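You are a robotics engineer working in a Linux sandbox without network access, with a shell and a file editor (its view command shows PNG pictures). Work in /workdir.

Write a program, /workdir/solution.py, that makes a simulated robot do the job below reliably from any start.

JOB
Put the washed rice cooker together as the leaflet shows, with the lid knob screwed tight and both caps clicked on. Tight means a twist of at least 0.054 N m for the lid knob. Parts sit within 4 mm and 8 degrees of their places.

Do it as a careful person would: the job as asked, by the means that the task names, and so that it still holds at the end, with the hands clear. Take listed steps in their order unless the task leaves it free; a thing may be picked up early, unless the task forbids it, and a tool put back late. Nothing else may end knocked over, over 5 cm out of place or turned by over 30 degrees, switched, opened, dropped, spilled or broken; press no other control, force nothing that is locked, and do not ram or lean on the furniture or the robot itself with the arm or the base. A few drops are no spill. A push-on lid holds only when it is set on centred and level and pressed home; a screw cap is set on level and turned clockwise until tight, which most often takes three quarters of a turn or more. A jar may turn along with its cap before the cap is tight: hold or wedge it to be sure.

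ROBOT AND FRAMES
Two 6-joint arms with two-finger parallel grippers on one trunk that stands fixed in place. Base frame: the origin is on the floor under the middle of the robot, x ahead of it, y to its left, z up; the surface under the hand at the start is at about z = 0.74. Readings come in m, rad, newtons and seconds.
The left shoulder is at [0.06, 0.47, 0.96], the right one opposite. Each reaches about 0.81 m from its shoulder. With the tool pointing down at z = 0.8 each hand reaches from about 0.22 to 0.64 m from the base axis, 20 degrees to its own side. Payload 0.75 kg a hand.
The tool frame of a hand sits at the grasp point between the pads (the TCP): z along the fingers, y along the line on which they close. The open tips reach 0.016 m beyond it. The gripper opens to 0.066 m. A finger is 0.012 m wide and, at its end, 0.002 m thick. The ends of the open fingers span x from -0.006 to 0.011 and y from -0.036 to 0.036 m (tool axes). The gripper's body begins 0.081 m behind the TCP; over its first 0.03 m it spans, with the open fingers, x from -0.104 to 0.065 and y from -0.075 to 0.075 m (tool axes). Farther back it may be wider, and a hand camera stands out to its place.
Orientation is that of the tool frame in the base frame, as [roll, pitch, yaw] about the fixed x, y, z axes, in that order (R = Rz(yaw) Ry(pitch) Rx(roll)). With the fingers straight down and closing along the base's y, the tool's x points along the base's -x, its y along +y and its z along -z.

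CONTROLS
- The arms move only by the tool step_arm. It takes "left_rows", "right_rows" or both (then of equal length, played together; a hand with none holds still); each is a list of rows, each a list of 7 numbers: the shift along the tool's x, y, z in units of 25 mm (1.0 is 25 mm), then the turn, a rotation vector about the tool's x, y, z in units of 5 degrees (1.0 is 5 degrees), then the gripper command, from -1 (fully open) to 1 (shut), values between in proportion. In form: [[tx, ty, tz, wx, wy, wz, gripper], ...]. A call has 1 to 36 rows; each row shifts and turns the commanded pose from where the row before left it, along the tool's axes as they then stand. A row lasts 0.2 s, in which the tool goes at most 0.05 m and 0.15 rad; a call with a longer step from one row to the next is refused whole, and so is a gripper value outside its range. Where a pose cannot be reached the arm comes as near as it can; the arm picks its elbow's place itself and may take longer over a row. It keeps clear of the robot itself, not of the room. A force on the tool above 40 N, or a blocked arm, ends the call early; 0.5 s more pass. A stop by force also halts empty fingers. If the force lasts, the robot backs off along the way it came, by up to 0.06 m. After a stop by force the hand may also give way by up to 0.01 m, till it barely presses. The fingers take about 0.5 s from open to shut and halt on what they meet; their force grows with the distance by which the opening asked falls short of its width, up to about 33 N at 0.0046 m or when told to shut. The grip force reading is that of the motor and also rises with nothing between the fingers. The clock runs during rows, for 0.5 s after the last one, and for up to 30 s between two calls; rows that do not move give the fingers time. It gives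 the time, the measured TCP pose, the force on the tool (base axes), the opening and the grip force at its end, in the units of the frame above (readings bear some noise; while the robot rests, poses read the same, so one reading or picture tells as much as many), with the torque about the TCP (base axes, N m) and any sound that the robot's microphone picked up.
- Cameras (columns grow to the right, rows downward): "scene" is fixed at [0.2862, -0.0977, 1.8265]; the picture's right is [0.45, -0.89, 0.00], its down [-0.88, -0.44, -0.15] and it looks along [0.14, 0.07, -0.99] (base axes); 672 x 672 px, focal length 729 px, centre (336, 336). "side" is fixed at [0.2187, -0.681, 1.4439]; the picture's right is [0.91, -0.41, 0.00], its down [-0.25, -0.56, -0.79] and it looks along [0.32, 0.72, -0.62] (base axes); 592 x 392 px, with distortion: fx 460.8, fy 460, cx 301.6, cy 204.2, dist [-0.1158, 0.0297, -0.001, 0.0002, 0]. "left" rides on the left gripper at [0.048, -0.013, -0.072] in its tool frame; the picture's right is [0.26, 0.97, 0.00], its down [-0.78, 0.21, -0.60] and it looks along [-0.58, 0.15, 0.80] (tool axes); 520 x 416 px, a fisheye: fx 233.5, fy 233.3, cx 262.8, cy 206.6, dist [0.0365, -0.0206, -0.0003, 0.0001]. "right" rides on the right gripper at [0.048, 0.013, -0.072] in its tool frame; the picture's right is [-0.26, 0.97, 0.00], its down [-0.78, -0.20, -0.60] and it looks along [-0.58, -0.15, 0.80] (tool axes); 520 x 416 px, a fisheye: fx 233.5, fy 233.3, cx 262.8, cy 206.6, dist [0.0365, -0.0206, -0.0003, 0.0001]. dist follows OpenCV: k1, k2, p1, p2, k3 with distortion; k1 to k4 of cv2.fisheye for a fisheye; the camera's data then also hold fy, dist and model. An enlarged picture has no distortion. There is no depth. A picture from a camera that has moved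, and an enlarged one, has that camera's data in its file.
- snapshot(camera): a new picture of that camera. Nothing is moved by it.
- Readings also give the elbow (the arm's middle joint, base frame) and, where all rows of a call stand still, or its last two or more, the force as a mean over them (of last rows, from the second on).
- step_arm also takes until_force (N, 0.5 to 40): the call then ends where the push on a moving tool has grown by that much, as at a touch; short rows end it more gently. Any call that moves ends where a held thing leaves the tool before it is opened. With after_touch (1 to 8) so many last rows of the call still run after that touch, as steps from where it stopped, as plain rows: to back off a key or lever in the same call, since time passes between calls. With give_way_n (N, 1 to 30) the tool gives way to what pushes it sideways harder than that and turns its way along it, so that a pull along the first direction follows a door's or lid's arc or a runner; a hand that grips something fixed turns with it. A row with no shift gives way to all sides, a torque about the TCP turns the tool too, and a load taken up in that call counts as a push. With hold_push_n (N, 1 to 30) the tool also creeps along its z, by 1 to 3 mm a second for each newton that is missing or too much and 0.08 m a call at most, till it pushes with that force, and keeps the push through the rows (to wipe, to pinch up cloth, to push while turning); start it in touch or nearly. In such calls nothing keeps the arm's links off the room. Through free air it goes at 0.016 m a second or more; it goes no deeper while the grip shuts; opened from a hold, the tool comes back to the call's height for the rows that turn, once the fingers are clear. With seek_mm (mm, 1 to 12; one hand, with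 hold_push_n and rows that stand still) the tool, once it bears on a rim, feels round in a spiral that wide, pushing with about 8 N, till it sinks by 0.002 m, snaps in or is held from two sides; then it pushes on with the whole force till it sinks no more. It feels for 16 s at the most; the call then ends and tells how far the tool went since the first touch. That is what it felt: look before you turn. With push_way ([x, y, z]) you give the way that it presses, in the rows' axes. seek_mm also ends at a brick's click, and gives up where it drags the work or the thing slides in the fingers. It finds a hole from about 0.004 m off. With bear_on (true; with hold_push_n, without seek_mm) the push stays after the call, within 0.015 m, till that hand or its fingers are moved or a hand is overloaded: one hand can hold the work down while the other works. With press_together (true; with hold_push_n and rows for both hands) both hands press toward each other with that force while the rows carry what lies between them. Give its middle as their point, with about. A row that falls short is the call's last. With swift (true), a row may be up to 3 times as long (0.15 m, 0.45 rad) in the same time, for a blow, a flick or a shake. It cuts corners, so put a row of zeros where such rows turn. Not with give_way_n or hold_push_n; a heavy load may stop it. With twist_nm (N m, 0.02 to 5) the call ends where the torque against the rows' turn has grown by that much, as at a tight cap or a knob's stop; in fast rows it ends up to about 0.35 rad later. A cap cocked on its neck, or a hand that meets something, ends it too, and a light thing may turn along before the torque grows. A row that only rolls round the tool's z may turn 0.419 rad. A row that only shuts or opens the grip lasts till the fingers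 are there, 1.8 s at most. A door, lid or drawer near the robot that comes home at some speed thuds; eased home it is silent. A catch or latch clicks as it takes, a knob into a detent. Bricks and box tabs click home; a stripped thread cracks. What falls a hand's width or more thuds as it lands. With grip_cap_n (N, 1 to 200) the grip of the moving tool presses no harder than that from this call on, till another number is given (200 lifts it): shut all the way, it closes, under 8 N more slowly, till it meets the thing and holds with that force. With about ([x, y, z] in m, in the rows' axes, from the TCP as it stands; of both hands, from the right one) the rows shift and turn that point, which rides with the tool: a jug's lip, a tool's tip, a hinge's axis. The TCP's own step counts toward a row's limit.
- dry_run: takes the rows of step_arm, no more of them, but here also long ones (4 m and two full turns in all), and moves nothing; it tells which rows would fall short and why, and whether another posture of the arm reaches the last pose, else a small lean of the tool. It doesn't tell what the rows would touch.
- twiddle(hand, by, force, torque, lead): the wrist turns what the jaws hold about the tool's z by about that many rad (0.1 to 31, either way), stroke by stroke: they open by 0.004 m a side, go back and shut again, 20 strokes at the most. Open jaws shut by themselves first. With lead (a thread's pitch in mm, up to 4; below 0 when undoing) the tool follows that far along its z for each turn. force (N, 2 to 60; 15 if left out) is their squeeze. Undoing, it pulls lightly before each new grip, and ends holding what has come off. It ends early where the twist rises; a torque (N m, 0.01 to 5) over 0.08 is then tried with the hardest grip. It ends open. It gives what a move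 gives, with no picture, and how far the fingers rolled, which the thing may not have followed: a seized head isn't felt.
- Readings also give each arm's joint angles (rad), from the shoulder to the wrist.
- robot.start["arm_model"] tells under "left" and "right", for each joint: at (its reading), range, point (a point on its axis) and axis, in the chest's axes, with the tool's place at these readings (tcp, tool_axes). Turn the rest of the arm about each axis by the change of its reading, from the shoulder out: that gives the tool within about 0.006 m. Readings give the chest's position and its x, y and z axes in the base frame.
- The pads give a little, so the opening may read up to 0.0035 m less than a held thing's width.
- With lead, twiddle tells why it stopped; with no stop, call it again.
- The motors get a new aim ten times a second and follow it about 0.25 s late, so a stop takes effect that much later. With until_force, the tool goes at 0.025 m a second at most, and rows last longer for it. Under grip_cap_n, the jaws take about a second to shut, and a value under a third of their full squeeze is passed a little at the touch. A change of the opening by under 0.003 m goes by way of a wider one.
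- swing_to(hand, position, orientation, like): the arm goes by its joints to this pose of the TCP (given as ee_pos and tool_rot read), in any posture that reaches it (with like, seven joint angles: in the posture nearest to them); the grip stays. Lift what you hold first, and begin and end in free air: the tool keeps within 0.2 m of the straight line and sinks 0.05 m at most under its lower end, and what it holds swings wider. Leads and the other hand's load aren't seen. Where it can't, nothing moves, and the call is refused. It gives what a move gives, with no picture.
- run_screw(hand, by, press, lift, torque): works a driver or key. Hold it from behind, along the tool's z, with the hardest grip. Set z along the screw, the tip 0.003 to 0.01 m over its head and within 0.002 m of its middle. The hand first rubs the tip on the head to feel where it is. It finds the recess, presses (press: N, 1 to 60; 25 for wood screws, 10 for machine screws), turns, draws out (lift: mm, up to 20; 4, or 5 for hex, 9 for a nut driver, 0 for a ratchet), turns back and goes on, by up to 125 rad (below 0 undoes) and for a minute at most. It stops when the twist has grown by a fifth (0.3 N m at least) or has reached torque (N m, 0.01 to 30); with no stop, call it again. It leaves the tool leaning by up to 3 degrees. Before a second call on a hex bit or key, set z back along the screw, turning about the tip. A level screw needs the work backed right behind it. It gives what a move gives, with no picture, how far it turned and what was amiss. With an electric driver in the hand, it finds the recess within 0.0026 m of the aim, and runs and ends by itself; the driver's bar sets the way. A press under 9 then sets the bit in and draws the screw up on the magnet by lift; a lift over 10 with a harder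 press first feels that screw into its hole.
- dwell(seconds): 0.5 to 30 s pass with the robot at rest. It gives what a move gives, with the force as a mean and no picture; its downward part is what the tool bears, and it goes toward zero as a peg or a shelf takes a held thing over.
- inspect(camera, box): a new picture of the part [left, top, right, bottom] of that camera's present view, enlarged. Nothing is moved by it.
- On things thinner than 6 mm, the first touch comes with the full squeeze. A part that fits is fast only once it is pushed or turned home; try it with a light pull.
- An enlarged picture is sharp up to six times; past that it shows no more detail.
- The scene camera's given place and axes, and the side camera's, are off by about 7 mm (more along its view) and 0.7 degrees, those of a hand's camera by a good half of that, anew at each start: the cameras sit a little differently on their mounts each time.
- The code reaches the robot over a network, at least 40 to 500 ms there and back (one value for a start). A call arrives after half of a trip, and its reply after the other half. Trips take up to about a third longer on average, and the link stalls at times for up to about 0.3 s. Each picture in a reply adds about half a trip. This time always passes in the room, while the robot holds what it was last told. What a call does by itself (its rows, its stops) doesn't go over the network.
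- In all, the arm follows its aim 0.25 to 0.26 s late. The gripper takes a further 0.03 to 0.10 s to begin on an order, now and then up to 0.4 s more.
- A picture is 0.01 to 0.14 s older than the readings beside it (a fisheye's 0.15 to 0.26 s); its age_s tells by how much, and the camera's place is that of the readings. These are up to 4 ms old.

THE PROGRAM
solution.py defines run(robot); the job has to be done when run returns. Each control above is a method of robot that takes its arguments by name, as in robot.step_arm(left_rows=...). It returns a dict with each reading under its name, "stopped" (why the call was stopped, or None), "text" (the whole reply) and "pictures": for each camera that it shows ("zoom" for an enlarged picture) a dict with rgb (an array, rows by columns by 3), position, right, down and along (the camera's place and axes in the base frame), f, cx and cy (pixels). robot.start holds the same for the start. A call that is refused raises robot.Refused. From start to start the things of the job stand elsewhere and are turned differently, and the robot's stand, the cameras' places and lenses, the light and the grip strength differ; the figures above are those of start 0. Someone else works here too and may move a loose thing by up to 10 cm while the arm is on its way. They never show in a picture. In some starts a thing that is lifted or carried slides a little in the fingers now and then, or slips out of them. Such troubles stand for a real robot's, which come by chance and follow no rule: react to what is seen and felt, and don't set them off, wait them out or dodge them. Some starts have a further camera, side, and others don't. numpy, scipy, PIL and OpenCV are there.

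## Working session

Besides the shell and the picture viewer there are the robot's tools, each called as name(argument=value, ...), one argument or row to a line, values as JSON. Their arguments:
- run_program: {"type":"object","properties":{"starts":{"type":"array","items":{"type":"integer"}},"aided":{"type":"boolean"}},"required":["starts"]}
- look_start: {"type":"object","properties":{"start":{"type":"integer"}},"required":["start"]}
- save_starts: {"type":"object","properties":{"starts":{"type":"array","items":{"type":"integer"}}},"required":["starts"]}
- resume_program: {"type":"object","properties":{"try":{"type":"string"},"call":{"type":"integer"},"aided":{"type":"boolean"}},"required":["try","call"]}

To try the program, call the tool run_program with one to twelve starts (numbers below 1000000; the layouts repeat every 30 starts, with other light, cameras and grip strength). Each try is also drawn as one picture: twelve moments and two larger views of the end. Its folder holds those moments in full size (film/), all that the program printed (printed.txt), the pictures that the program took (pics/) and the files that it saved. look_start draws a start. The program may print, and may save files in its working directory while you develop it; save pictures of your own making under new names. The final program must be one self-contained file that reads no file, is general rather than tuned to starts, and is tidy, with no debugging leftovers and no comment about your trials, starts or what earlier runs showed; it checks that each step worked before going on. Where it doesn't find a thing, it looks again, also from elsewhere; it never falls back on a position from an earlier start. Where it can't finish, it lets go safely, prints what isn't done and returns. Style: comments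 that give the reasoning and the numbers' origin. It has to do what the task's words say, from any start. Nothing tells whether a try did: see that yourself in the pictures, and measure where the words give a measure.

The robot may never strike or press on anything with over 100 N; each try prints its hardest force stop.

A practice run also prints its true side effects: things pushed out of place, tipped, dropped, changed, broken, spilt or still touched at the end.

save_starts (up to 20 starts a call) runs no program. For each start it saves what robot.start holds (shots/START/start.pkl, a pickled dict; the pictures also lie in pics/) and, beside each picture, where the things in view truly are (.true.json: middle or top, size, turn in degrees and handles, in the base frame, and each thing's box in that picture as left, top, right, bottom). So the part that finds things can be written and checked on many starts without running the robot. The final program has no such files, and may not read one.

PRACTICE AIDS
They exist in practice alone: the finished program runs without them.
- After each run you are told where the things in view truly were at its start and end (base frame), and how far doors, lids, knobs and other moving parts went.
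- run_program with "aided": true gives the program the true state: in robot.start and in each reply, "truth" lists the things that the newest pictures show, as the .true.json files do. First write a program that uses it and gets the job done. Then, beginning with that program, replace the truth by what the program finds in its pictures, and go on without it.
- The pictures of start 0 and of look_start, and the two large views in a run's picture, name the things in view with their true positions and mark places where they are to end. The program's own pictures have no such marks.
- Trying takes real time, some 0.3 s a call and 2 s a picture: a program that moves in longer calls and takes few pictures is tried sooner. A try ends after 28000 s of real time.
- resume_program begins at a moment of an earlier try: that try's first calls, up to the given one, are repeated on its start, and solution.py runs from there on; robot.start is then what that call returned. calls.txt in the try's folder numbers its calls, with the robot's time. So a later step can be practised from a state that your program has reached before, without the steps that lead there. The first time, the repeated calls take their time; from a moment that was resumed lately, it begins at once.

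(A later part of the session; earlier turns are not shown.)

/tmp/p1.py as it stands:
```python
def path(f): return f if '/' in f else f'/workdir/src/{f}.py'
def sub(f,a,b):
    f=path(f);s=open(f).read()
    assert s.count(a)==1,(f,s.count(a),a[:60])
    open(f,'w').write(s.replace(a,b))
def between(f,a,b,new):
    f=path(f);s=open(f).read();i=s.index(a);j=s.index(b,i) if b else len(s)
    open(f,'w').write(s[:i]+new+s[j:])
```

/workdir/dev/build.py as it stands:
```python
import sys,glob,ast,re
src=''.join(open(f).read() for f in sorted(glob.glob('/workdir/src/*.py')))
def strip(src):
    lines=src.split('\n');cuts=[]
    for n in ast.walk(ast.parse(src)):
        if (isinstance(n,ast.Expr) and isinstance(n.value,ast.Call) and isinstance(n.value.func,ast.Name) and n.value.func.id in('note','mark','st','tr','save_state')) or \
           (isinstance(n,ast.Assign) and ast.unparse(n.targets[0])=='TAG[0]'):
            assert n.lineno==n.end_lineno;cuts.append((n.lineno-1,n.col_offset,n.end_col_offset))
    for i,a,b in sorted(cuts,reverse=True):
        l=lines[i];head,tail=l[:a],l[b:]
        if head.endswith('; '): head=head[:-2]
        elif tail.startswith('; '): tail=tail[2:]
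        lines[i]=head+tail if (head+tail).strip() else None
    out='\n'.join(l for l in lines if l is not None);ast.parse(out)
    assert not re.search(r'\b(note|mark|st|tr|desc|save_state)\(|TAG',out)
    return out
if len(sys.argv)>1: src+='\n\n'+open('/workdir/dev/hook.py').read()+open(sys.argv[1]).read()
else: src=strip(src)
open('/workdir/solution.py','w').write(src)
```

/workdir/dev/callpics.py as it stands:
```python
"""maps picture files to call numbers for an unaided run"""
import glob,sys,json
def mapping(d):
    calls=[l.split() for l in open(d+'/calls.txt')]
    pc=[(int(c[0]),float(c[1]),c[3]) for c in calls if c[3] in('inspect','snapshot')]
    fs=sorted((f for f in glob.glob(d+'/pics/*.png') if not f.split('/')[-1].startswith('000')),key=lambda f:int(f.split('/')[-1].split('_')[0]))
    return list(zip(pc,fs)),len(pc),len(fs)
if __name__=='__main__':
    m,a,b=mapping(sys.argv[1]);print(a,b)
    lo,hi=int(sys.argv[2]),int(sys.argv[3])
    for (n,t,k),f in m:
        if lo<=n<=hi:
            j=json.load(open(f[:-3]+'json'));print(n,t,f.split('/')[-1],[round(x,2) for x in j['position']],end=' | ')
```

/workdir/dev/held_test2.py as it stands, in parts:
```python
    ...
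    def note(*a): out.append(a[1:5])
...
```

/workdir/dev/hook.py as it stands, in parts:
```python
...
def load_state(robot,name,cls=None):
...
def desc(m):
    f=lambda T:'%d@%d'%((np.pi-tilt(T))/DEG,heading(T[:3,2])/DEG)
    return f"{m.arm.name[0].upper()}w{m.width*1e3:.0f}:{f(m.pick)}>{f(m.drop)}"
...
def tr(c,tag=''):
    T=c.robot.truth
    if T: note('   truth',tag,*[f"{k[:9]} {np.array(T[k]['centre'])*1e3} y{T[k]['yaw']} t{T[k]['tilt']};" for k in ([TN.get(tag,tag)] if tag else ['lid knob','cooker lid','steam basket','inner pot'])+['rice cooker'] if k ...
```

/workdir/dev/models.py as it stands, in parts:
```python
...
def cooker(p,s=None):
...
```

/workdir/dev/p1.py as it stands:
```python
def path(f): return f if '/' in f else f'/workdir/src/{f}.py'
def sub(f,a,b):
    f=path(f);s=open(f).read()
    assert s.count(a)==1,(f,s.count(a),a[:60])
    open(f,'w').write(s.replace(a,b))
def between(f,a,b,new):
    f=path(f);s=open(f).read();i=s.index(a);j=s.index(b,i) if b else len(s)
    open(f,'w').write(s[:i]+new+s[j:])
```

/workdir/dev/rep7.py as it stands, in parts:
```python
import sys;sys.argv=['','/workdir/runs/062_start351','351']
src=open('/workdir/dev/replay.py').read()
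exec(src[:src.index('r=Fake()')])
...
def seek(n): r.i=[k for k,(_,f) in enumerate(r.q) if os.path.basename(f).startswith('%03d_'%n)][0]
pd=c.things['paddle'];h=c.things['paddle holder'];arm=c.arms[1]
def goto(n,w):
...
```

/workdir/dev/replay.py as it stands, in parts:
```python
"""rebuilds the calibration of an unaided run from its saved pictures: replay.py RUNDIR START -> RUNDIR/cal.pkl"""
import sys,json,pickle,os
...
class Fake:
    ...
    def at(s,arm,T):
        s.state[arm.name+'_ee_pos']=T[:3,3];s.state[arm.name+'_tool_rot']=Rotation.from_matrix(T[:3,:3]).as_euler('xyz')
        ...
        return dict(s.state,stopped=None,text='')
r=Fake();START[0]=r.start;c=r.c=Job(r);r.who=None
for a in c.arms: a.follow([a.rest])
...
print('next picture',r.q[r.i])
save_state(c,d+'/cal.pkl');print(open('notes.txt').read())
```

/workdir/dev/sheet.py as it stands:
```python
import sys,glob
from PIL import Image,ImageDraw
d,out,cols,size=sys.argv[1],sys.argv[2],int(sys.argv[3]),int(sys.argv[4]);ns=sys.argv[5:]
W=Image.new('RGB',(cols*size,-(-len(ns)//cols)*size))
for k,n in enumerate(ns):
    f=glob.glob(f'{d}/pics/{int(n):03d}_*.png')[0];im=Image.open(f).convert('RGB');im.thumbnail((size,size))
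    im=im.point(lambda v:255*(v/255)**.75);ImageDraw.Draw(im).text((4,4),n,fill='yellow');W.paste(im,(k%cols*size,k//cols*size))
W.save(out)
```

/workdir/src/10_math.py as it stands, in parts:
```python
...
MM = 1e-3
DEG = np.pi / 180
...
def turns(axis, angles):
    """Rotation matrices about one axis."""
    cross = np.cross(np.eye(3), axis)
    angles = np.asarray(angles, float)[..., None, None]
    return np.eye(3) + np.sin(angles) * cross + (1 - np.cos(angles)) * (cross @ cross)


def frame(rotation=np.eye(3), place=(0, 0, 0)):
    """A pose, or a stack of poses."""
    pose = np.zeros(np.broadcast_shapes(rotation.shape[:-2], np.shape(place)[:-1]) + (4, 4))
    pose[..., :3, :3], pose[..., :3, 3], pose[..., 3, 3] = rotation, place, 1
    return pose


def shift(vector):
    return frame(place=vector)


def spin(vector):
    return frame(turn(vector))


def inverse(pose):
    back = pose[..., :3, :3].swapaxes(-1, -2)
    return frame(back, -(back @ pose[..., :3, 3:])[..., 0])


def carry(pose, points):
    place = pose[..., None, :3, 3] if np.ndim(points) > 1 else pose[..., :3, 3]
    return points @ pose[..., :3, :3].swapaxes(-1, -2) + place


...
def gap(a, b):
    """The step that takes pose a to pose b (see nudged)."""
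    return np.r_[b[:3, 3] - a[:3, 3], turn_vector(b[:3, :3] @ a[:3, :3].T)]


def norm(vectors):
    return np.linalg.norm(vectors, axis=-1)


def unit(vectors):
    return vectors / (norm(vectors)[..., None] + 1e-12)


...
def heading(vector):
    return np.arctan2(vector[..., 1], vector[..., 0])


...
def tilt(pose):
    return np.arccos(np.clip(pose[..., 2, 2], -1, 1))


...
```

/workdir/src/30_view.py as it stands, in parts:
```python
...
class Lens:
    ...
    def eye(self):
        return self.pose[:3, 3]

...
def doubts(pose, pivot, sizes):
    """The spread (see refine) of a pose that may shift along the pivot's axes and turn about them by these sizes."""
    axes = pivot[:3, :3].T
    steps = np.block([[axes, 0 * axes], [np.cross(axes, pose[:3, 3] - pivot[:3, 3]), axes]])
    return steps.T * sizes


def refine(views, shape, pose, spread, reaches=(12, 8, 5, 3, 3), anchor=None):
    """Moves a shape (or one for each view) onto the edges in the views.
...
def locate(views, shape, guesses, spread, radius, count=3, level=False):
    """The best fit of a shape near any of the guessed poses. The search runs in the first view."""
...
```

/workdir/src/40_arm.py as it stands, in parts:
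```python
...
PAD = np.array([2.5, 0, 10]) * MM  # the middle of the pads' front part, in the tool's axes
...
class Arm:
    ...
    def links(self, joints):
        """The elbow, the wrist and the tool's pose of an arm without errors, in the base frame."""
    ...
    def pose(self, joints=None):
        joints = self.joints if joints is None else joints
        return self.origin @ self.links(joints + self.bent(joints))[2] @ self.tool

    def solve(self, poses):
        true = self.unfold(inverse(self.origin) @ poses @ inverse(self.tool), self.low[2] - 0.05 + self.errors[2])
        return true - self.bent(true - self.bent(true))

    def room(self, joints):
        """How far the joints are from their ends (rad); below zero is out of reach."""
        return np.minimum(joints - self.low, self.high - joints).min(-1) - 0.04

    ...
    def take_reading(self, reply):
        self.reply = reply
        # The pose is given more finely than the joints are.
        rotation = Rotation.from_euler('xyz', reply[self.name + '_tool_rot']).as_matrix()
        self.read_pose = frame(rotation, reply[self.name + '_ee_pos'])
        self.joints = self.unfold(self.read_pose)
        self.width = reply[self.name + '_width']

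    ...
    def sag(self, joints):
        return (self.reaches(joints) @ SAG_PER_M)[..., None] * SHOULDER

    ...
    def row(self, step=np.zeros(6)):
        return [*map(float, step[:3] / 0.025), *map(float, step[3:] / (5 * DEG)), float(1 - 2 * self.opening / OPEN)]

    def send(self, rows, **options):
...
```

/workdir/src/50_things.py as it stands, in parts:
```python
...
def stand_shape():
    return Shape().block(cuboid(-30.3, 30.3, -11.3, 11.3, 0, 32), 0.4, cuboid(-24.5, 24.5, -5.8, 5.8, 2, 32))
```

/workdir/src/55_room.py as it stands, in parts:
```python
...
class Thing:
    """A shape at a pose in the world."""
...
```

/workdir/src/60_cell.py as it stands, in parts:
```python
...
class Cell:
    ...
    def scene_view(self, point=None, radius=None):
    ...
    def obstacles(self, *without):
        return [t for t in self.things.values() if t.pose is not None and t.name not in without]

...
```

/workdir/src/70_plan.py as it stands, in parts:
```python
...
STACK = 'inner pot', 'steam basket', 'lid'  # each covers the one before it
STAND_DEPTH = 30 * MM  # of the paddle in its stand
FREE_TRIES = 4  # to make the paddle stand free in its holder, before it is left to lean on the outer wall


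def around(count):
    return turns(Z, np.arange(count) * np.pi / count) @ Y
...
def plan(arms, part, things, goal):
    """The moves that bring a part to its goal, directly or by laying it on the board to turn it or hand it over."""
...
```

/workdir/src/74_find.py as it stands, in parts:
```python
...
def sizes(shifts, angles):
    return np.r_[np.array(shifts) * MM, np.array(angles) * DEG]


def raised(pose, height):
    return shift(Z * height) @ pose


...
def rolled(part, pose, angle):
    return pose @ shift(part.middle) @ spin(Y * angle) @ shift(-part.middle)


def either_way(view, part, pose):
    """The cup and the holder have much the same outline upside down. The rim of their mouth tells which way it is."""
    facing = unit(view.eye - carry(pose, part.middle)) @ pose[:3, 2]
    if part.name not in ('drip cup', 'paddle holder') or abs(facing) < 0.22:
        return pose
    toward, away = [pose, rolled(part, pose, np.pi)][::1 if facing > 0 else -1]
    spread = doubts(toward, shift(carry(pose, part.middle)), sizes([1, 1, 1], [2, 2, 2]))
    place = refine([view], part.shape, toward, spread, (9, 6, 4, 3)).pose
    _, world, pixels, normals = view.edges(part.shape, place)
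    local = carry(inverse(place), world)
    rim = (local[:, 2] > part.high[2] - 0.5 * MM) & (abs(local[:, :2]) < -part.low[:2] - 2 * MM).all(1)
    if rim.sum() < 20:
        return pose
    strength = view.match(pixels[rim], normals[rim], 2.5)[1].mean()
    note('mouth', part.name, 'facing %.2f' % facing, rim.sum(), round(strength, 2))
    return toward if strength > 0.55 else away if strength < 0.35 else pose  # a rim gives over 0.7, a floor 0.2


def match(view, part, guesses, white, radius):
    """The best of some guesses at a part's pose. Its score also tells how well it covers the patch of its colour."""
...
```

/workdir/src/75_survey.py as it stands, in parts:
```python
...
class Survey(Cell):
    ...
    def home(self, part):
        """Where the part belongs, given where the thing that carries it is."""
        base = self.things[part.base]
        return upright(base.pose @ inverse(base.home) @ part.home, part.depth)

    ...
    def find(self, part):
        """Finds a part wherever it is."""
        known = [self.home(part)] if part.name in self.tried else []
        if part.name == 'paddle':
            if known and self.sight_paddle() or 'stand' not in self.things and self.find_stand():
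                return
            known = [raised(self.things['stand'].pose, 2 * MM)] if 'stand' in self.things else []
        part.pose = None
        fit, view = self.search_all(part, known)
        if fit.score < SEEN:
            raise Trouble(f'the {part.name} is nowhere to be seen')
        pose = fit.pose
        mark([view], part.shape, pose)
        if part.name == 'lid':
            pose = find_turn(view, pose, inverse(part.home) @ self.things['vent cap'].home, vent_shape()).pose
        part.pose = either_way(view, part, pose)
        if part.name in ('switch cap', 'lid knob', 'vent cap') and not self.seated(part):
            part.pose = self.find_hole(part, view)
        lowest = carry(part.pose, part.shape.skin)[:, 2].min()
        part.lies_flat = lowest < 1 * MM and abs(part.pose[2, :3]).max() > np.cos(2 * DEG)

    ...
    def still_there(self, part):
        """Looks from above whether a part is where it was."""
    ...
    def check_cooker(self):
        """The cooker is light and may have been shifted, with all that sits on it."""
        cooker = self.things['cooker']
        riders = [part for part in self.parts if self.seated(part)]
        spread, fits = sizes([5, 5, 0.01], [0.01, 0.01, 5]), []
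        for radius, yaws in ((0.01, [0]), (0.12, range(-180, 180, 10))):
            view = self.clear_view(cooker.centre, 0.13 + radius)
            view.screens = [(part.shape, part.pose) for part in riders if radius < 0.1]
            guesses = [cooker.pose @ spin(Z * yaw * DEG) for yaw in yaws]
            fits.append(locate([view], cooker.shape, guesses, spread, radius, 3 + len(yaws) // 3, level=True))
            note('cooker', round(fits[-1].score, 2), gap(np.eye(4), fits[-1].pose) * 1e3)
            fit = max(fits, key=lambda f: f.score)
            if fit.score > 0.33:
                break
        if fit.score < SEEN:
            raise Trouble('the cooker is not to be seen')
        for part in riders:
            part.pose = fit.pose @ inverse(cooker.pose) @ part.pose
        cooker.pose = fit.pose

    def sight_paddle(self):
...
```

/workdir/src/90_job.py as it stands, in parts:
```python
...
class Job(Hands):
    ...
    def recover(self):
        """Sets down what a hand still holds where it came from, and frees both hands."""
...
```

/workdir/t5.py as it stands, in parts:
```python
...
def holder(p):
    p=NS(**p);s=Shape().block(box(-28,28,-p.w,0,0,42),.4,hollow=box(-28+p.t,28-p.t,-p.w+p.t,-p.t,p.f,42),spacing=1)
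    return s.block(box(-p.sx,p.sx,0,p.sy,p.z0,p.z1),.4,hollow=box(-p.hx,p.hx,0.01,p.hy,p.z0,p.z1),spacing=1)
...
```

View /workdir/v/c351.png

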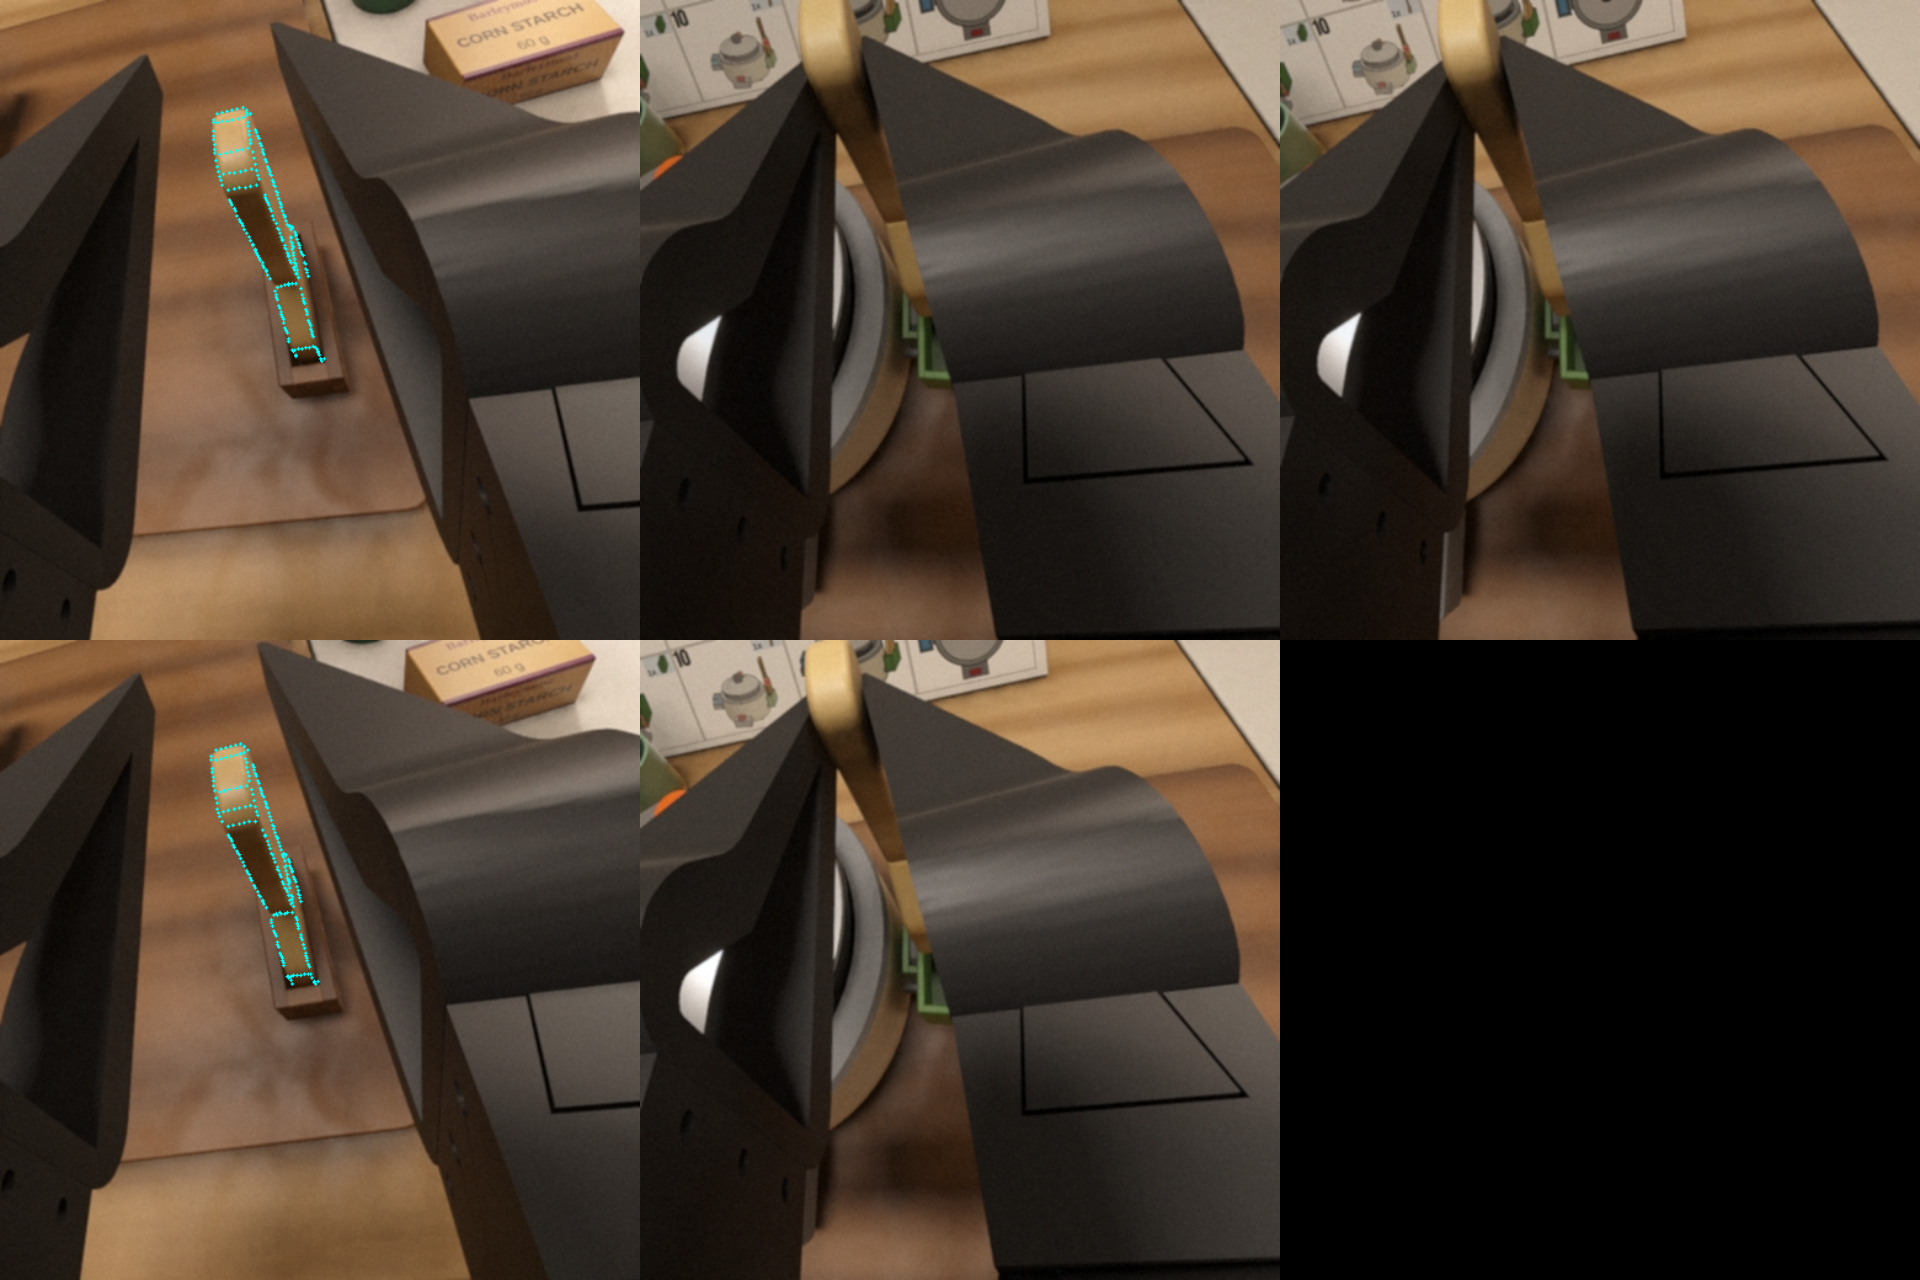

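```bash
cd /workdir; for r in 051 057 062; do for d in runs/${r}_*; do grep -v "put together" $d/printed.txt | sort | uniq -c | sed "s|^|$(basename $d) |" | cut -c1-170; done; done; cat > dev/rep8.py <<'E'
import sys;sys.argv=['','/workdir/runs/062_start351','351']
src=open('/workdir/dev/replay.py').read()
exec(src[:src.index('r=Fake()')])
r=Fake();c=r.c=load_state(r,d+'/cal.pkl');r.who=None
def seek(n): r.i=[k for k,(_,f) in enumerate(r.q) if os.path.basename(f).startswith('%03d_'%n)][0]
h=c.things['paddle holder']
def view(n,k):
    seek(n)
    if k is None: return c.scene_view(np.zeros(3),.1)
    a=c.arms[k];r.who=a.name;a.send([a.row()]);return a.view((0,0,1,1))
print([os.path.basename(f) for (n,t,k),f in r.q if 45<=n<=85])
true=frame(turns(Z,(179+90)*DEG));true[:3,3]=np.array([.397-.616,-.145-.104,.021])-true[:3,:3]@h.middle
for n,k,P in ((771,None,true),(773,1,true),(796,0,None),(861,0,None),(859,None,None)):
    v=view(n,k)
    if P is None and k is not None:
        T=raised(c.arms[k].pose(),-.04);z=T[:3,2];P=frame(turns(Z,heading(z)),carry(T,PAD)*[1,1,0]+unit(z*[1,1,0])*.019)
    elif P is None: P=shift([-.189,-.072,0])
    for flip in (0,np.pi):
        f=locate([v],h.shape,[P@spin(Z*flip)],sizes([3,3,.6],[.4,.4,6]),.012,level=True);print(n,flip,round(f.score,2),f.count,round(f.evidence,1),gap(np.eye(4),f.pose)*1e3)
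E
python3 dev/rep8.py
```

```text
051_start330       2 switch cap: the arm fell short.
051_start333       1 drip cup: the drip cup is not where it should be.
051_start334       1 steam basket: the steam basket is not where it should be.
051_start335       1 inner pot: stopped in row 8 (left hand): the held thing left the tool; the commanded pose is now the measured one.
051_start335       1 steam basket: the steam basket is not where it should be.
051_start335       3 vent cap: the arm fell short.
051_start336       1 inner pot: stopped in row 11 (left hand): the held thing left the tool; the commanded pose is now the measured one.
051_start336       1 paddle holder: stopped in row 8 (right hand): the held thing left the tool; the commanded pose is now the measured one.
051_start336       1 paddle holder: the paddle holder is not where it should be.
051_start336       1 switch cap: the switch cap stays on top.
051_start337       1 inner pot: the inner pot is not where it should be.
057_start341       1 steam basket: stopped in row 7 (left hand): the held thing left the tool; the commanded pose is now the measured one.
057_start342       1 Not done: inner pot, steam basket, lid, lid knob, vent cap.
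057_start342       1 inner pot: something is in the way.
057_start342       2 inner pot: the fingers do not hold it.
057_start342       6 inner pot: the inner pot is not where it should be.
057_start342       5 inner pot: the inner pot is nowhere to be seen.
057_start344       1 inner pot: the inner pot is not where it should be.
057_start346       1 inner pot: the inner pot is not where it should be.
057_start347       1 drip cup: the drip cup is not where it should be.
057_start349       2 paddle holder: the paddle holder has turned too far in the fingers.
057_start349       1 paddle holder: the paddle holder is not where it should be.
062_start350       1 paddle: the paddle is not where it should be.
062_start350       1 switch cap: the switch cap is not where it should be.
062_start351       1 Not done: paddle.
062_start351       1 paddle holder: the paddle holder is not where it should be.
062_start351       1 paddle: stopped in row 4 (left hand): the arm was blocked; the commanded pose is now the measured one.
062_start351      10 paddle: the fingers do not hold it.
062_start351       2 paddle: the paddle has turned too far in the fingers.
062_start351       4 paddle: the paddle is not where it should be.
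062_start356       1 lid: the fingers do not hold it.
062_start359       1 paddle holder: something is in the way.
062_start359       1 paddle holder: stopped in row 3 (right hand): the force on the tool passed its limit at 40 N (the readings are from after the stop); the commanded po
['060_scene.png', '061_zoom.png', '062_scene.png', '063_zoom.png', '064_scene.png', '065_zoom.png', '066_scene.png', '067_zoom.png', '068_scene.png', '069_zoom.png', '070_zoom.png', '071_zoom.png', '072_zoom.png', '074_scene.png', '075_zoom.png', '076_scene.png', '077_zoom.png', '078_scene.png', '079_zoom.png', '082_zoom.png', '086_zoom.png', '088_scene.png', '089_zoom.png', '090_zoom.png', '091_zoom.png', '093_zoom.png']
771 0 0.52 461 140.5 [ -221.5  -248.5    -0.1    -6.4     4.  -1578.9]
771 3.141592653589793 0.39 437 76.1 [-221.4 -248.5   -0.1    4.5    6.7 1561.6]
773 0 0.55 500 165.4 [ -221.8  -249.8    -0.8    -1.7     0.8 -1574.4]
773 3.141592653589793 0.43 534 114.6 [-221.7 -249.7   -0.6    0.4   -0.6 1562.9]
796 0 0.5 305 86.6 [ -199.1   -70.4    -0.7    -3.4     4.8 -1824.7]
796 3.141592653589793 0.56 337 115.0 [-198.9  -70.6   -0.7    0.7    1.9 1317.1]
861 0 0.55 333 110.7 [-193.8  -75.5   -1.3   -3.1   -0.7  -26.7]
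861 3.141592653589793 0.47 365 91.6 [-193.9  -75.2   -1.2   -0.1   -1.7 3113. ]
859 0 0.55 446 148.9 [-194.4  -75.    -0.2    4.7    0.6  -24.9]
859 3.141592653589793 0.45 452 101.8 [-194.3  -75.    -0.1    0.4   -3.1 3116.5]
```

```bash
cd /workdir; python3 dev/sheet.py runs/062_start351 v/f351.png 3 520 1123 1124 1125 1132 1155 1165; python3 - <<'E'
exec(open('/workdir/dev/p1.py').read())
sub('75_survey','''            fits.append(locate([view], cooker.shape, guesses, spread, radius, 3 + len(yaws) // 3, level=True))
            note('cooker', round(fits[-1].score, 2), gap(np.eye(4), fits[-1].pose) * 1e3)
            fit = max(fits, key=lambda f: f.score)
''','''            pose = locate([view], cooker.shape, guesses, spread, radius, 3 + len(yaws) // 3, level=True).pose
            # It is so nearly round that a fit finds its turn only from within about two degrees.
            fits += [refine([view], cooker.shape, pose @ spin(Z * yaw * DEG), spread, (9, 6, 4, 3, 3))
                     for yaw in range(-15, 16, 3)]
            fit = max(fits, key=lambda f: f.score)
            note('cooker', round(fit.score, 2), gap(np.eye(4), fit.pose) * 1e3)
''')
sub('75_survey','''        for part in riders:
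            part.pose = fit.pose @ inverse(cooker.pose) @ part.pose
        cooker.pose = fit.pose
''','''        step, cooker.pose, holder = fit.pose @ inverse(cooker.pose), fit.pose, self.things['paddle holder']
        for part in riders:
            part.pose = step @ part.pose
        if holder in riders and norm(carry(step, holder.centre) - holder.centre) > 2 * MM:
            holder.pose = self.home(holder)  # it may have been seen only after the shift
            self.still_there(holder)
''')
sub('74_find','''def either_way(view, part, pose):
    """The cup and the holder have much the same outline upside down. The rim of their mouth tells which way it is."""
    facing = unit(view.eye - carry(pose, part.middle)) @ pose[:3, 2]
    if part.name not in ('drip cup', 'paddle holder') or abs(facing) < 0.22:
        return pose
    toward, away = [pose, rolled(part, pose, np.pi)][::1 if facing > 0 else -1]
    spread = doubts(toward, shift(carry(pose, part.middle)), sizes([1, 1, 1], [2, 2, 2]))
    place = refine([view], part.shape, toward, spread, (9, 6, 4, 3)).pose
''','''def either_way(view, part, pose):
    """The cup and the holder have much the same outline upside down. The rim of their mouth tells which way it is.

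    A standing holder also looks much the same back to front, but the right way has more edges agree.
    """
    def fitted(guess):
        spread = doubts(guess, shift(carry(pose, part.middle)), sizes([1, 1, 1], [2, 2, 2]))
        return refine([view], part.shape, guess, spread, (9, 6, 4, 3))

    if part.name == 'paddle holder' and abs(pose[2, 2]) > 0.9:
        note('sides', fitted(pose).evidence, fitted(pose @ spin(Z * np.pi)).evidence)
        if fitted(pose @ spin(Z * np.pi)).evidence > 1.1 * fitted(pose).evidence + 5:
            pose = pose @ spin(Z * np.pi)
    facing = unit(view.eye - carry(pose, part.middle)) @ pose[:3, 2]
    if part.name not in ('drip cup', 'paddle holder') or abs(facing) < 0.22:
        return pose
    toward, away = [pose, rolled(part, pose, np.pi)][::1 if facing > 0 else -1]
    place = fitted(toward).pose
''')
sub('90_job','''        if part.name == 'lid':
            goal = goal @ spin(Z * 3 * DEG)  # the knob will drag it round by about as much
        moves = plan(self.arms, part, self.obstacles(part.name), goal)
''','''        # The knob will drag the lid round a little. The paddle has 6 degrees of play, which may bring it into reach.
        angles = {'lid': [3], 'paddle': [0, 3, -3]}.get(part.name, [0])
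        plans = (plan(self.arms, part, self.obstacles(part.name), goal @ spin(Z * angle * DEG)) for angle in angles)
        moves = next(filter(None, plans), [])
''')
E
python3 dev/rep5.py | paste - - | cut -c1-150
```

```text
[0 3s] pic 770 from 0	[0 4s] cooker 0.63 [ 0.7 -0.3 -0.  -0.  -0.   0.5]
[0 4s] pic 770 from 2	[0 5s] cooker 0.62 [ 0.7 -0.3 -0.  -0.  -0.   0.6]
[0 5s] pic 770 from -5	[0 6s] cooker 0.6 [ 0.7 -0.3 -0.  -0.   0.   0.6]
[0 6s] pic 831 from 0	[0 7s] cooker 0.63 [ 0.6 -0.2 -0.  -0.  -0.  -0.8]
[0 7s] pic 831 from 2	[0 8s] cooker 0.62 [ 0.6 -0.2 -0.  -0.  -0.  -0.7]
[0 8s] pic 831 from -5	[0 9s] cooker 0.6 [ 0.6 -0.2 -0.  -0.   0.  -0.7]
[0 9s] pic 858 from 0	[0 10s] cooker 0.64 [ 0.6 -0.3 -0.  -0.  -0.  -0.8]
[0 10s] pic 858 from 2	[0 11s] cooker 0.63 [ 0.6 -0.2 -0.  -0.  -0.  -0.7]
[0 11s] pic 858 from -5	[0 12s] cooker 0.61 [ 0.6 -0.2 -0.  -0.   0.  -0.8]
[0 12s] pic 899 from 0	[0 13s] cooker 0.58 [ -3.5  -1.2  -0.   -0.   -0.  -79. ]
[0 14s] check paddle holder 0.42 [ 0.1 -0.5 -0.   1.2 -0.2 -5.7]	[0 14s] pic 899 from 2
[0 15s] cooker 0.54 [ -3.5  -1.2  -0.    0.    0.  -78.7]	[0 15s] check paddle holder 0.41 [ 0.1 -0.5 -0.   1.2 -0.2 -5.2]
[0 15s] pic 899 from -5	[0 16s] cooker 0.61 [ -3.4  -1.2  -0.   -0.   -0.  -78.8]
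[0 16s] check paddle holder 0.42 [ 0.  -0.5 -0.   1.2 -0.2 -6.1]	[0 16s] pic 990 from 0
[0 17s] cooker 0.58 [ -3.4  -1.2  -0.    0.   -0.  -78.7]	[0 17s] check paddle holder 0.42 [ -0.6  -0.6  -0.    1.8  -0.4 -34.7]
[0 17s] pic 990 from 2	[0 18s] cooker 0.55 [ -3.4  -1.2  -0.    0.   -0.  -78. ]
[0 18s] check paddle holder 0.42 [ -0.7  -0.7  -0.    1.8  -0.4 -35.3]	[0 18s] pic 990 from -5
[0 19s] cooker 0.62 [ -3.4  -1.2  -0.    0.   -0.  -78.7]	[0 19s] check paddle holder 0.42 [ -0.6  -0.7  -0.    1.7  -0.5 -34.8]
[0 19s] pic 1121 from 0	[0 20s] cooker 0.58 [ -3.4  -1.2  -0.    0.   -0.  -78.6]
[0 20s] check paddle holder 0.41 [ -0.6  -0.8  -0.    1.2  -0.5 -26.4]	[0 20s] pic 1121 from 2
[0 21s] cooker 0.54 [ -3.4  -1.2  -0.    0.   -0.  -78.3]	[0 21s] check paddle holder 0.41 [ -0.6  -0.8  -0.    1.2  -0.5 -26.7]
[0 21s] pic 1121 from -5	[0 22s] cooker 0.61 [ -3.4  -1.2  -0.   -0.   -0.  -78.6]
[0 23s] check paddle holder 0.41 [ -0.6  -0.8  -0.    1.2  -0.5 -26.3]	
```

View /workdir/v/f351.png

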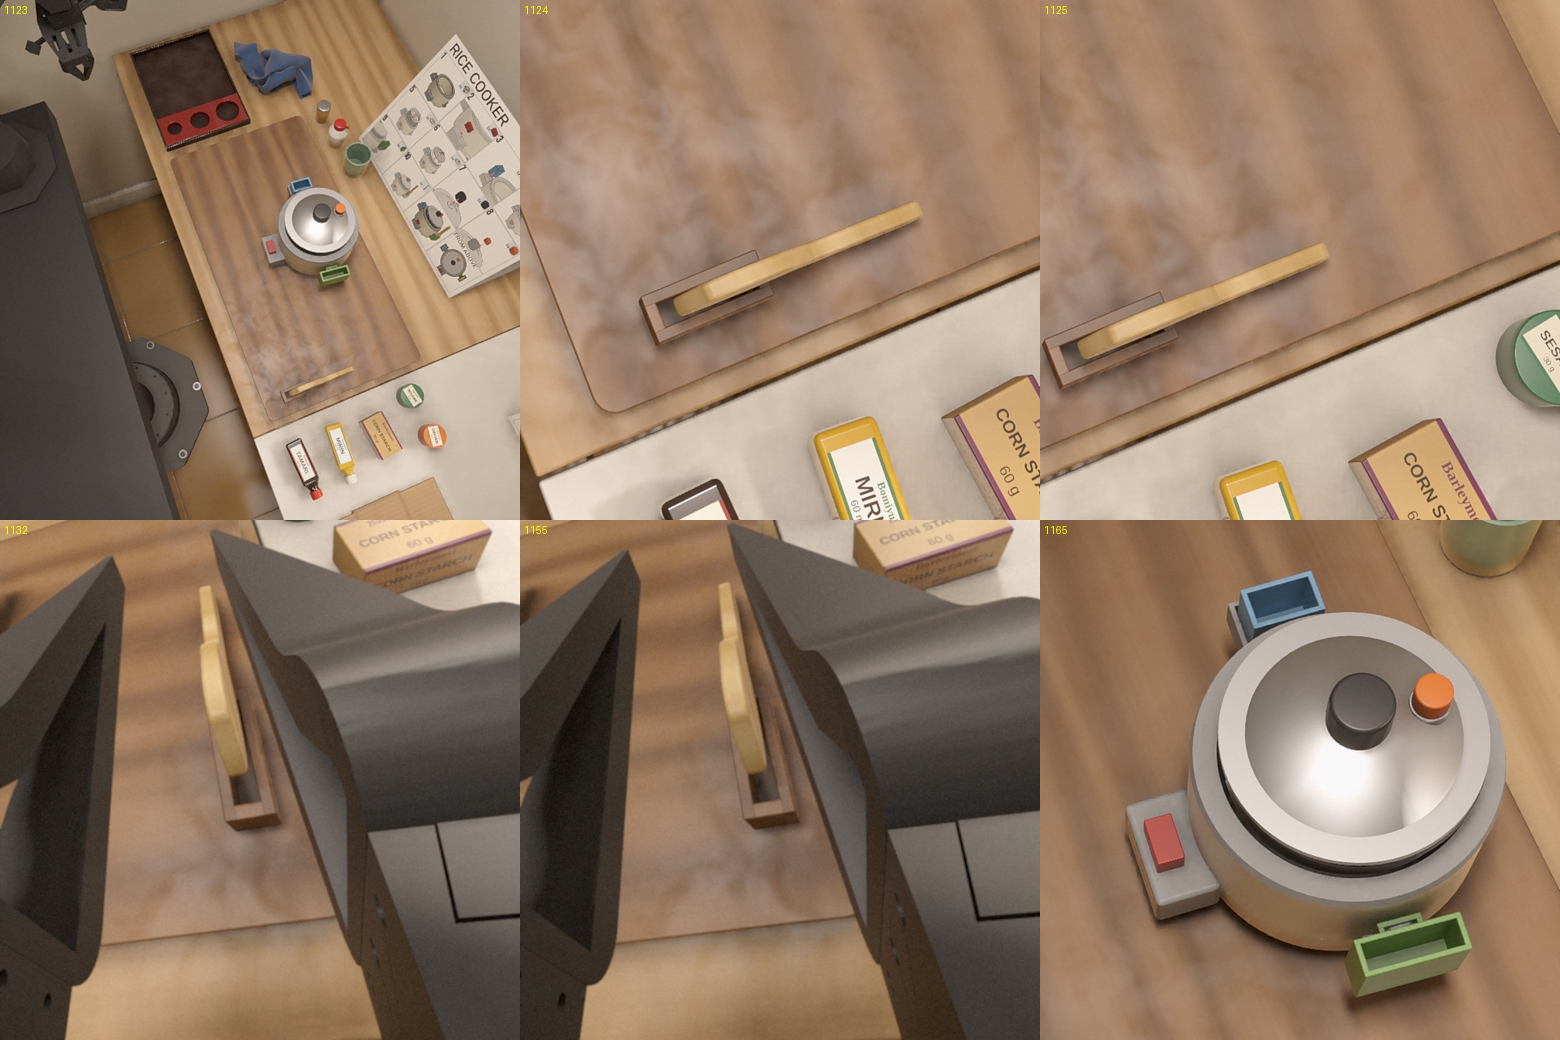

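```bash
cd /workdir; python3 - <<'E'
exec(open('/workdir/dev/p1.py').read())
sub('75_survey','''            known = [raised(self.things['stand'].pose, 2 * MM)] if 'stand' in self.things else []
''','''            known = list(self.things['stand'].pose @ IN_STAND) if 'stand' in self.things else []
''')
sub('50_things','''STAND_DEPTH = 30 * MM  # of the paddle in its stand
''','''STAND_DEPTH = 30 * MM  # of the paddle in its stand
# It stands in there, or has toppled either way along the slot till its handle's end lies on the board.
TOPPLED = frame(turns(Y, 115 * DEG), np.array([-12.7, 0, 70.6]) * MM)
IN_STAND = np.array([shift(Z * 2 * MM), TOPPLED, spin(Z * np.pi) @ TOPPLED])
''')
E
cat > dev/rep9.py <<'E'
import sys;sys.argv=['','/workdir/runs/062_start351','351']
src=open('/workdir/dev/replay.py').read()
exec(src[:src.index('r=Fake()')])
r=Fake();c=r.c=load_state(r,d+'/s8.pkl');r.who=None
def seek(n): r.i=[k for k,(_,f) in enumerate(r.q) if os.path.basename(f).startswith('%03d_'%n)][0]
for a in c.arms: r.at(a,a.links(a.rest)[2]);a.take_reading(r.state)
pd=c.things['paddle'];h=c.things['paddle holder']
c.things['stand'].pose=shift([-.159,-.275,0])
for n in (900,992,1123,1146):
    seek(n);c.find(pd);note('FOUND',n,pd.centre*1e3,tilt(pd.pose)/DEG,pd.lies_flat)
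note([(desc(m),round(m.cost,1)) for m in plan(c.arms,pd,c.obstacles('paddle'),c.home(pd))])
pd.pose=shift([-.159,-.275,.002])
for yaw in (3,1,0,-1,-2,-3,-4.5,-7):
    ck=c.things['cooker'];ck.pose=spin(Z*yaw*DEG)
    for p in c.parts[:-1]: p.pose=c.home(p)
    out=[]
    for a in (0,3,-3):
        t=time.time();mv=plan(c.arms,pd,c.obstacles('paddle'),c.home(pd)@spin(Z*a*DEG))
        out.append((a,[desc(m) for m in mv],[round(float(m.cost),1) for m in mv],mv and round(float(mv[-1].arm.room(mv[-1].arm.solve(mv[-1].drop))),2),round(time.time()-t)))
    note(yaw,*out)
print(open('notes.txt').read())
E
python3 dev/rep9.py | cut -c1-220
```

```text
Traceback (most recent call last):
  File "<stdin>", line 5, in <module>
  File "<string>", line 4, in sub
AssertionError: ('/workdir/src/50_things.py', 0, 'STAND_DEPTH = 30 * MM  # of the paddle in its stand\n')
Traceback (most recent call last):
  File "/workdir/dev/rep9.py", line 10, in <module>
    seek(n);c.find(pd);note('FOUND',n,pd.centre*1e3,tilt(pd.pose)/DEG,pd.lies_flat)
            ~~~~~~^^^^
  File "<string>", line 1673, in find
NameError: name 'IN_STAND' is not defined
```

```bash
cd /workdir; python3 - <<'E'
exec(open('/workdir/dev/p1.py').read())
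sub('70_plan','''STAND_DEPTH = 30 * MM  # of the paddle in its stand
''','''STAND_DEPTH = 30 * MM  # of the paddle in its stand
# It stands in there, or has toppled either way along the slot till its handle's end lies on the board.
TOPPLED = frame(turns(Y, 115 * DEG), np.array([-12.7, 0, 70.6]) * MM)
IN_STAND = np.array([shift(Z * 2 * MM), TOPPLED, spin(Z * np.pi) @ TOPPLED])
''')
E
python3 dev/rep9.py | cut -c1-220
```

```text
[0 3s] search paddle [-154. -276.   87.] 0.0
[0 3s] search paddle [-30. -80.  87.] 0.38
[0 4s] search paddle [-159.  -275.    74.5] 0.38
[0 4s] search paddle [-106. -275.   40.] 0.0
[0 4s] search paddle [-212. -275.   40.] 0.0
[0 4s] search paddle [  -2. -120.   87.] 0.22
[0 5s] search paddle [ 18. -76.  87.] 0.22
[0 5s] FOUND 900 [-158.8 -275.6   74.4] 0.940514206004981 False
[0 6s] search paddle [-166. -278.   87.] 0.0
[0 6s] search paddle [-30. -78.  87.] 0.36
[0 6s] search paddle [-159.  -275.    74.5] 0.38
[0 7s] search paddle [-106. -275.   40.] 0.0
[0 7s] search paddle [-212. -275.   40.] 0.0
[0 7s] search paddle [  -6. -120.   87.] 0.24
[0 9s] search paddle [ 18. -78.  87.] 0.23
[0 9s] FOUND 992 [-160.1 -276.1   74.4] 0.9814105258493248 False
[0 9s] search paddle [-126. -278.   87.] 0.42
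[0 9s] FOUND 1123 [-106.1 -275.    40. ] 115.42512305445038 False
[0 10s] search paddle [-122. -278.   87.] 0.42
[0 10s] FOUND 1146 [-106.1 -275.    40. ] 115.35833449773851 False
[0 10s] []
[0 11s] 3 (0, ['Rw9:75@0>75@2'], [9.9], 0.02, 0) (3, ['Rw9:67@0>67@5'], [8.0], 0.08, 0) (-3, [], [], [], 0)
[0 12s] 1 (0, ['Rw9:75@0>75@0'], [11.4], 0.05, 0) (3, ['Rw9:67@0>67@3'], [8.1], 0.06, 0) (-3, [], [], [], 0)
[0 13s] 0 (0, ['Rw9:82@0>82@0'], [12.8], 0.01, 0) (3, ['Rw9:67@0>67@2'], [8.3], 0.05, 0) (-3, [], [], [], 0)
[0 14s] -1 (0, ['Rw9:82@0>82@0'], [14.1], 0.01, 0) (3, ['Rw9:67@0>67@1'], [8.6], 0.04, 0) (-3, [], [], [], 0)
[0 15s] -2 (0, [], [], [], 0) (3, ['Rw9:75@0>75@0'], [9.9], 0.02, 0) (-3, [], [], [], 0)
[0 16s] -3 (0, [], [], [], 0) (3, ['Rw9:75@0>75@0'], [10.1], 0.0, 0) (-3, [], [], [], 0)
[0 17s] -4.5 (0, [], [], [], 0) (3, ['Rw9:82@0>82@-1'], [12.8], 0.01, 0) (-3, ['Rw19:75@90>75@82'], [12.6], 0.0, 0)
[0 18s] -7 (0, ['Rw19:75@90>75@82'], [11.1], 0.0, 0) (3, [], [], [], 0) (-3, ['Rw19:67@90>67@80'], [9.2], 0.06, 0)
```

```bash
cd /workdir; cat > exp/e22.py <<'E'
def experiment(robot):
    c=load_state(robot,'/workdir/runs/062_start351/cal.pkl')
    for a in c.arms: a.lead=a.sag(a.joints)
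    for p in c.parts[:-1]:
        p.pose=c.home(p);c.tried[p.name]+=1
    c.fast.update(['switch cap','lid knob','vent cap'])
    c.things['stand']=Thing('stand',stand_shape(),shift([-.159,-.275,0]))
    paddle=c.things['paddle']
    note('FIT',c.fit(paddle,c.find));tr(c,'paddle');tr(c,'paddle holder')
    c.recover()
E
python3 dev/build.py exp/e22.py
```

```text
(no output)
```

resume_program(
  try="062_start351",
  call=836,
  aided=true,
)

```text
start 351: the program ran to its end; ended at 2098 s after 294 calls; force stops 0; side effects: none; picture: runs/065_start351/film.png
truly, at the start (base frame, m): inner pot middle [0.636, 0.329, 0.789], turned -90.0 degrees; steam basket middle [0.469, 0.329, 0.768], turned -90.0 degrees; cooker lid middle [0.626, -0.075, 0.769], turned -4.0 degrees; drip cup middle [0.441, 0.163, 0.769], turned 42.0 degrees; paddle holder middle [0.397, -0.145, 0.771], turned 179.0 degrees; rice paddle middle [0.456, -0.172, 0.824], turned -90.0 degrees; lid knob middle [0.418, 0.23, 0.761], turned -174.0 degrees; vent cap middle [0.517, -0.025, 0.757], turned 84.0 degrees; switch cap middle [0.39, -0.048, 0.757], turned -114.0 degrees; tamari flask middle [0.416, -0.305, 0.756], turned -87.0 degrees; mirin flask middle [0.491, -0.305, 0.756], turned -94.0 degrees; walnut board middle [0.551, 0.104, 0.761], turned -90.0 degrees; rice cooker middle [0.601, 0.115, 0.802], turned -90.0 degrees; starch packet middle [0.571, -0.303, 0.758], turned -85.0 degrees; sesame tin middle [0.656, -0.26, 0.759], turned -82.0 degrees
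truly, at the end (base frame, m): inner pot middle [0.613, 0.101, 0.834], turned -137.0 degrees; steam basket middle [0.613, 0.102, 0.867], turned 147.0 degrees; cooker lid middle [0.612, 0.102, 0.889], turned -94.0 degrees; drip cup middle [0.621, 0.202, 0.819], turned 85.0 degrees; paddle holder middle [0.605, 0.006, 0.821], turned -93.0 degrees; rice paddle middle [0.604, 0.001, 0.876], turned -94.0 degrees; lid knob middle [0.612, 0.102, 0.908], turned 107.0 degrees; vent cap middle [0.65, 0.099, 0.9], turned -5.0 degrees; switch cap middle [0.516, 0.111, 0.801], turned -95.0 degrees; brown carton left bottom flap middle [0.436, -0.475, 0.748], turned to 0.0 degrees (shut 90.0, open 0.0); brown carton front bottom flap middle [0.432, -0.505, 0.742], turned to 0.0 degrees (shut 90.0, open 0.0); tamari flask middle [0.416, -0.305, 0.756], turned -87.0 degrees; brown carton left wall middle [0.516, -0.475, 0.748], turned to 2.0 degrees (shut 90.0, open 0.0); dinner tray middle [0.494, 0.584, 0.749], turned -90.0 degrees; brown carton middle [0.516, -0.505, 0.742], turned -90.0 degrees; brown carton back bottom flap middle [0.432, -0.645, 0.751], turned to 0.0 degrees (shut 90.0, open 0.0)
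truly, parts that move: brown carton left bottom flap turns from 90 (shut) to 0 (open) degrees: 0 at the start, 0 to 0 on the way, 0 at the end; brown carton front bottom flap turns from 90 (shut) to 0 (open) degrees: 0 at the start, 0 to 0 on the way, 0 at the end; brown carton left wall turns from 90 (shut) to 0 (open) degrees: 2 at the start, 2 to 2 on the way, 2 at the end; brown carton back bottom flap turns from 90 (shut) to 0 (open) degrees: 0 at the start, 0 to 0 on the way, 0 at the end
paddle: the arm fell short.
```

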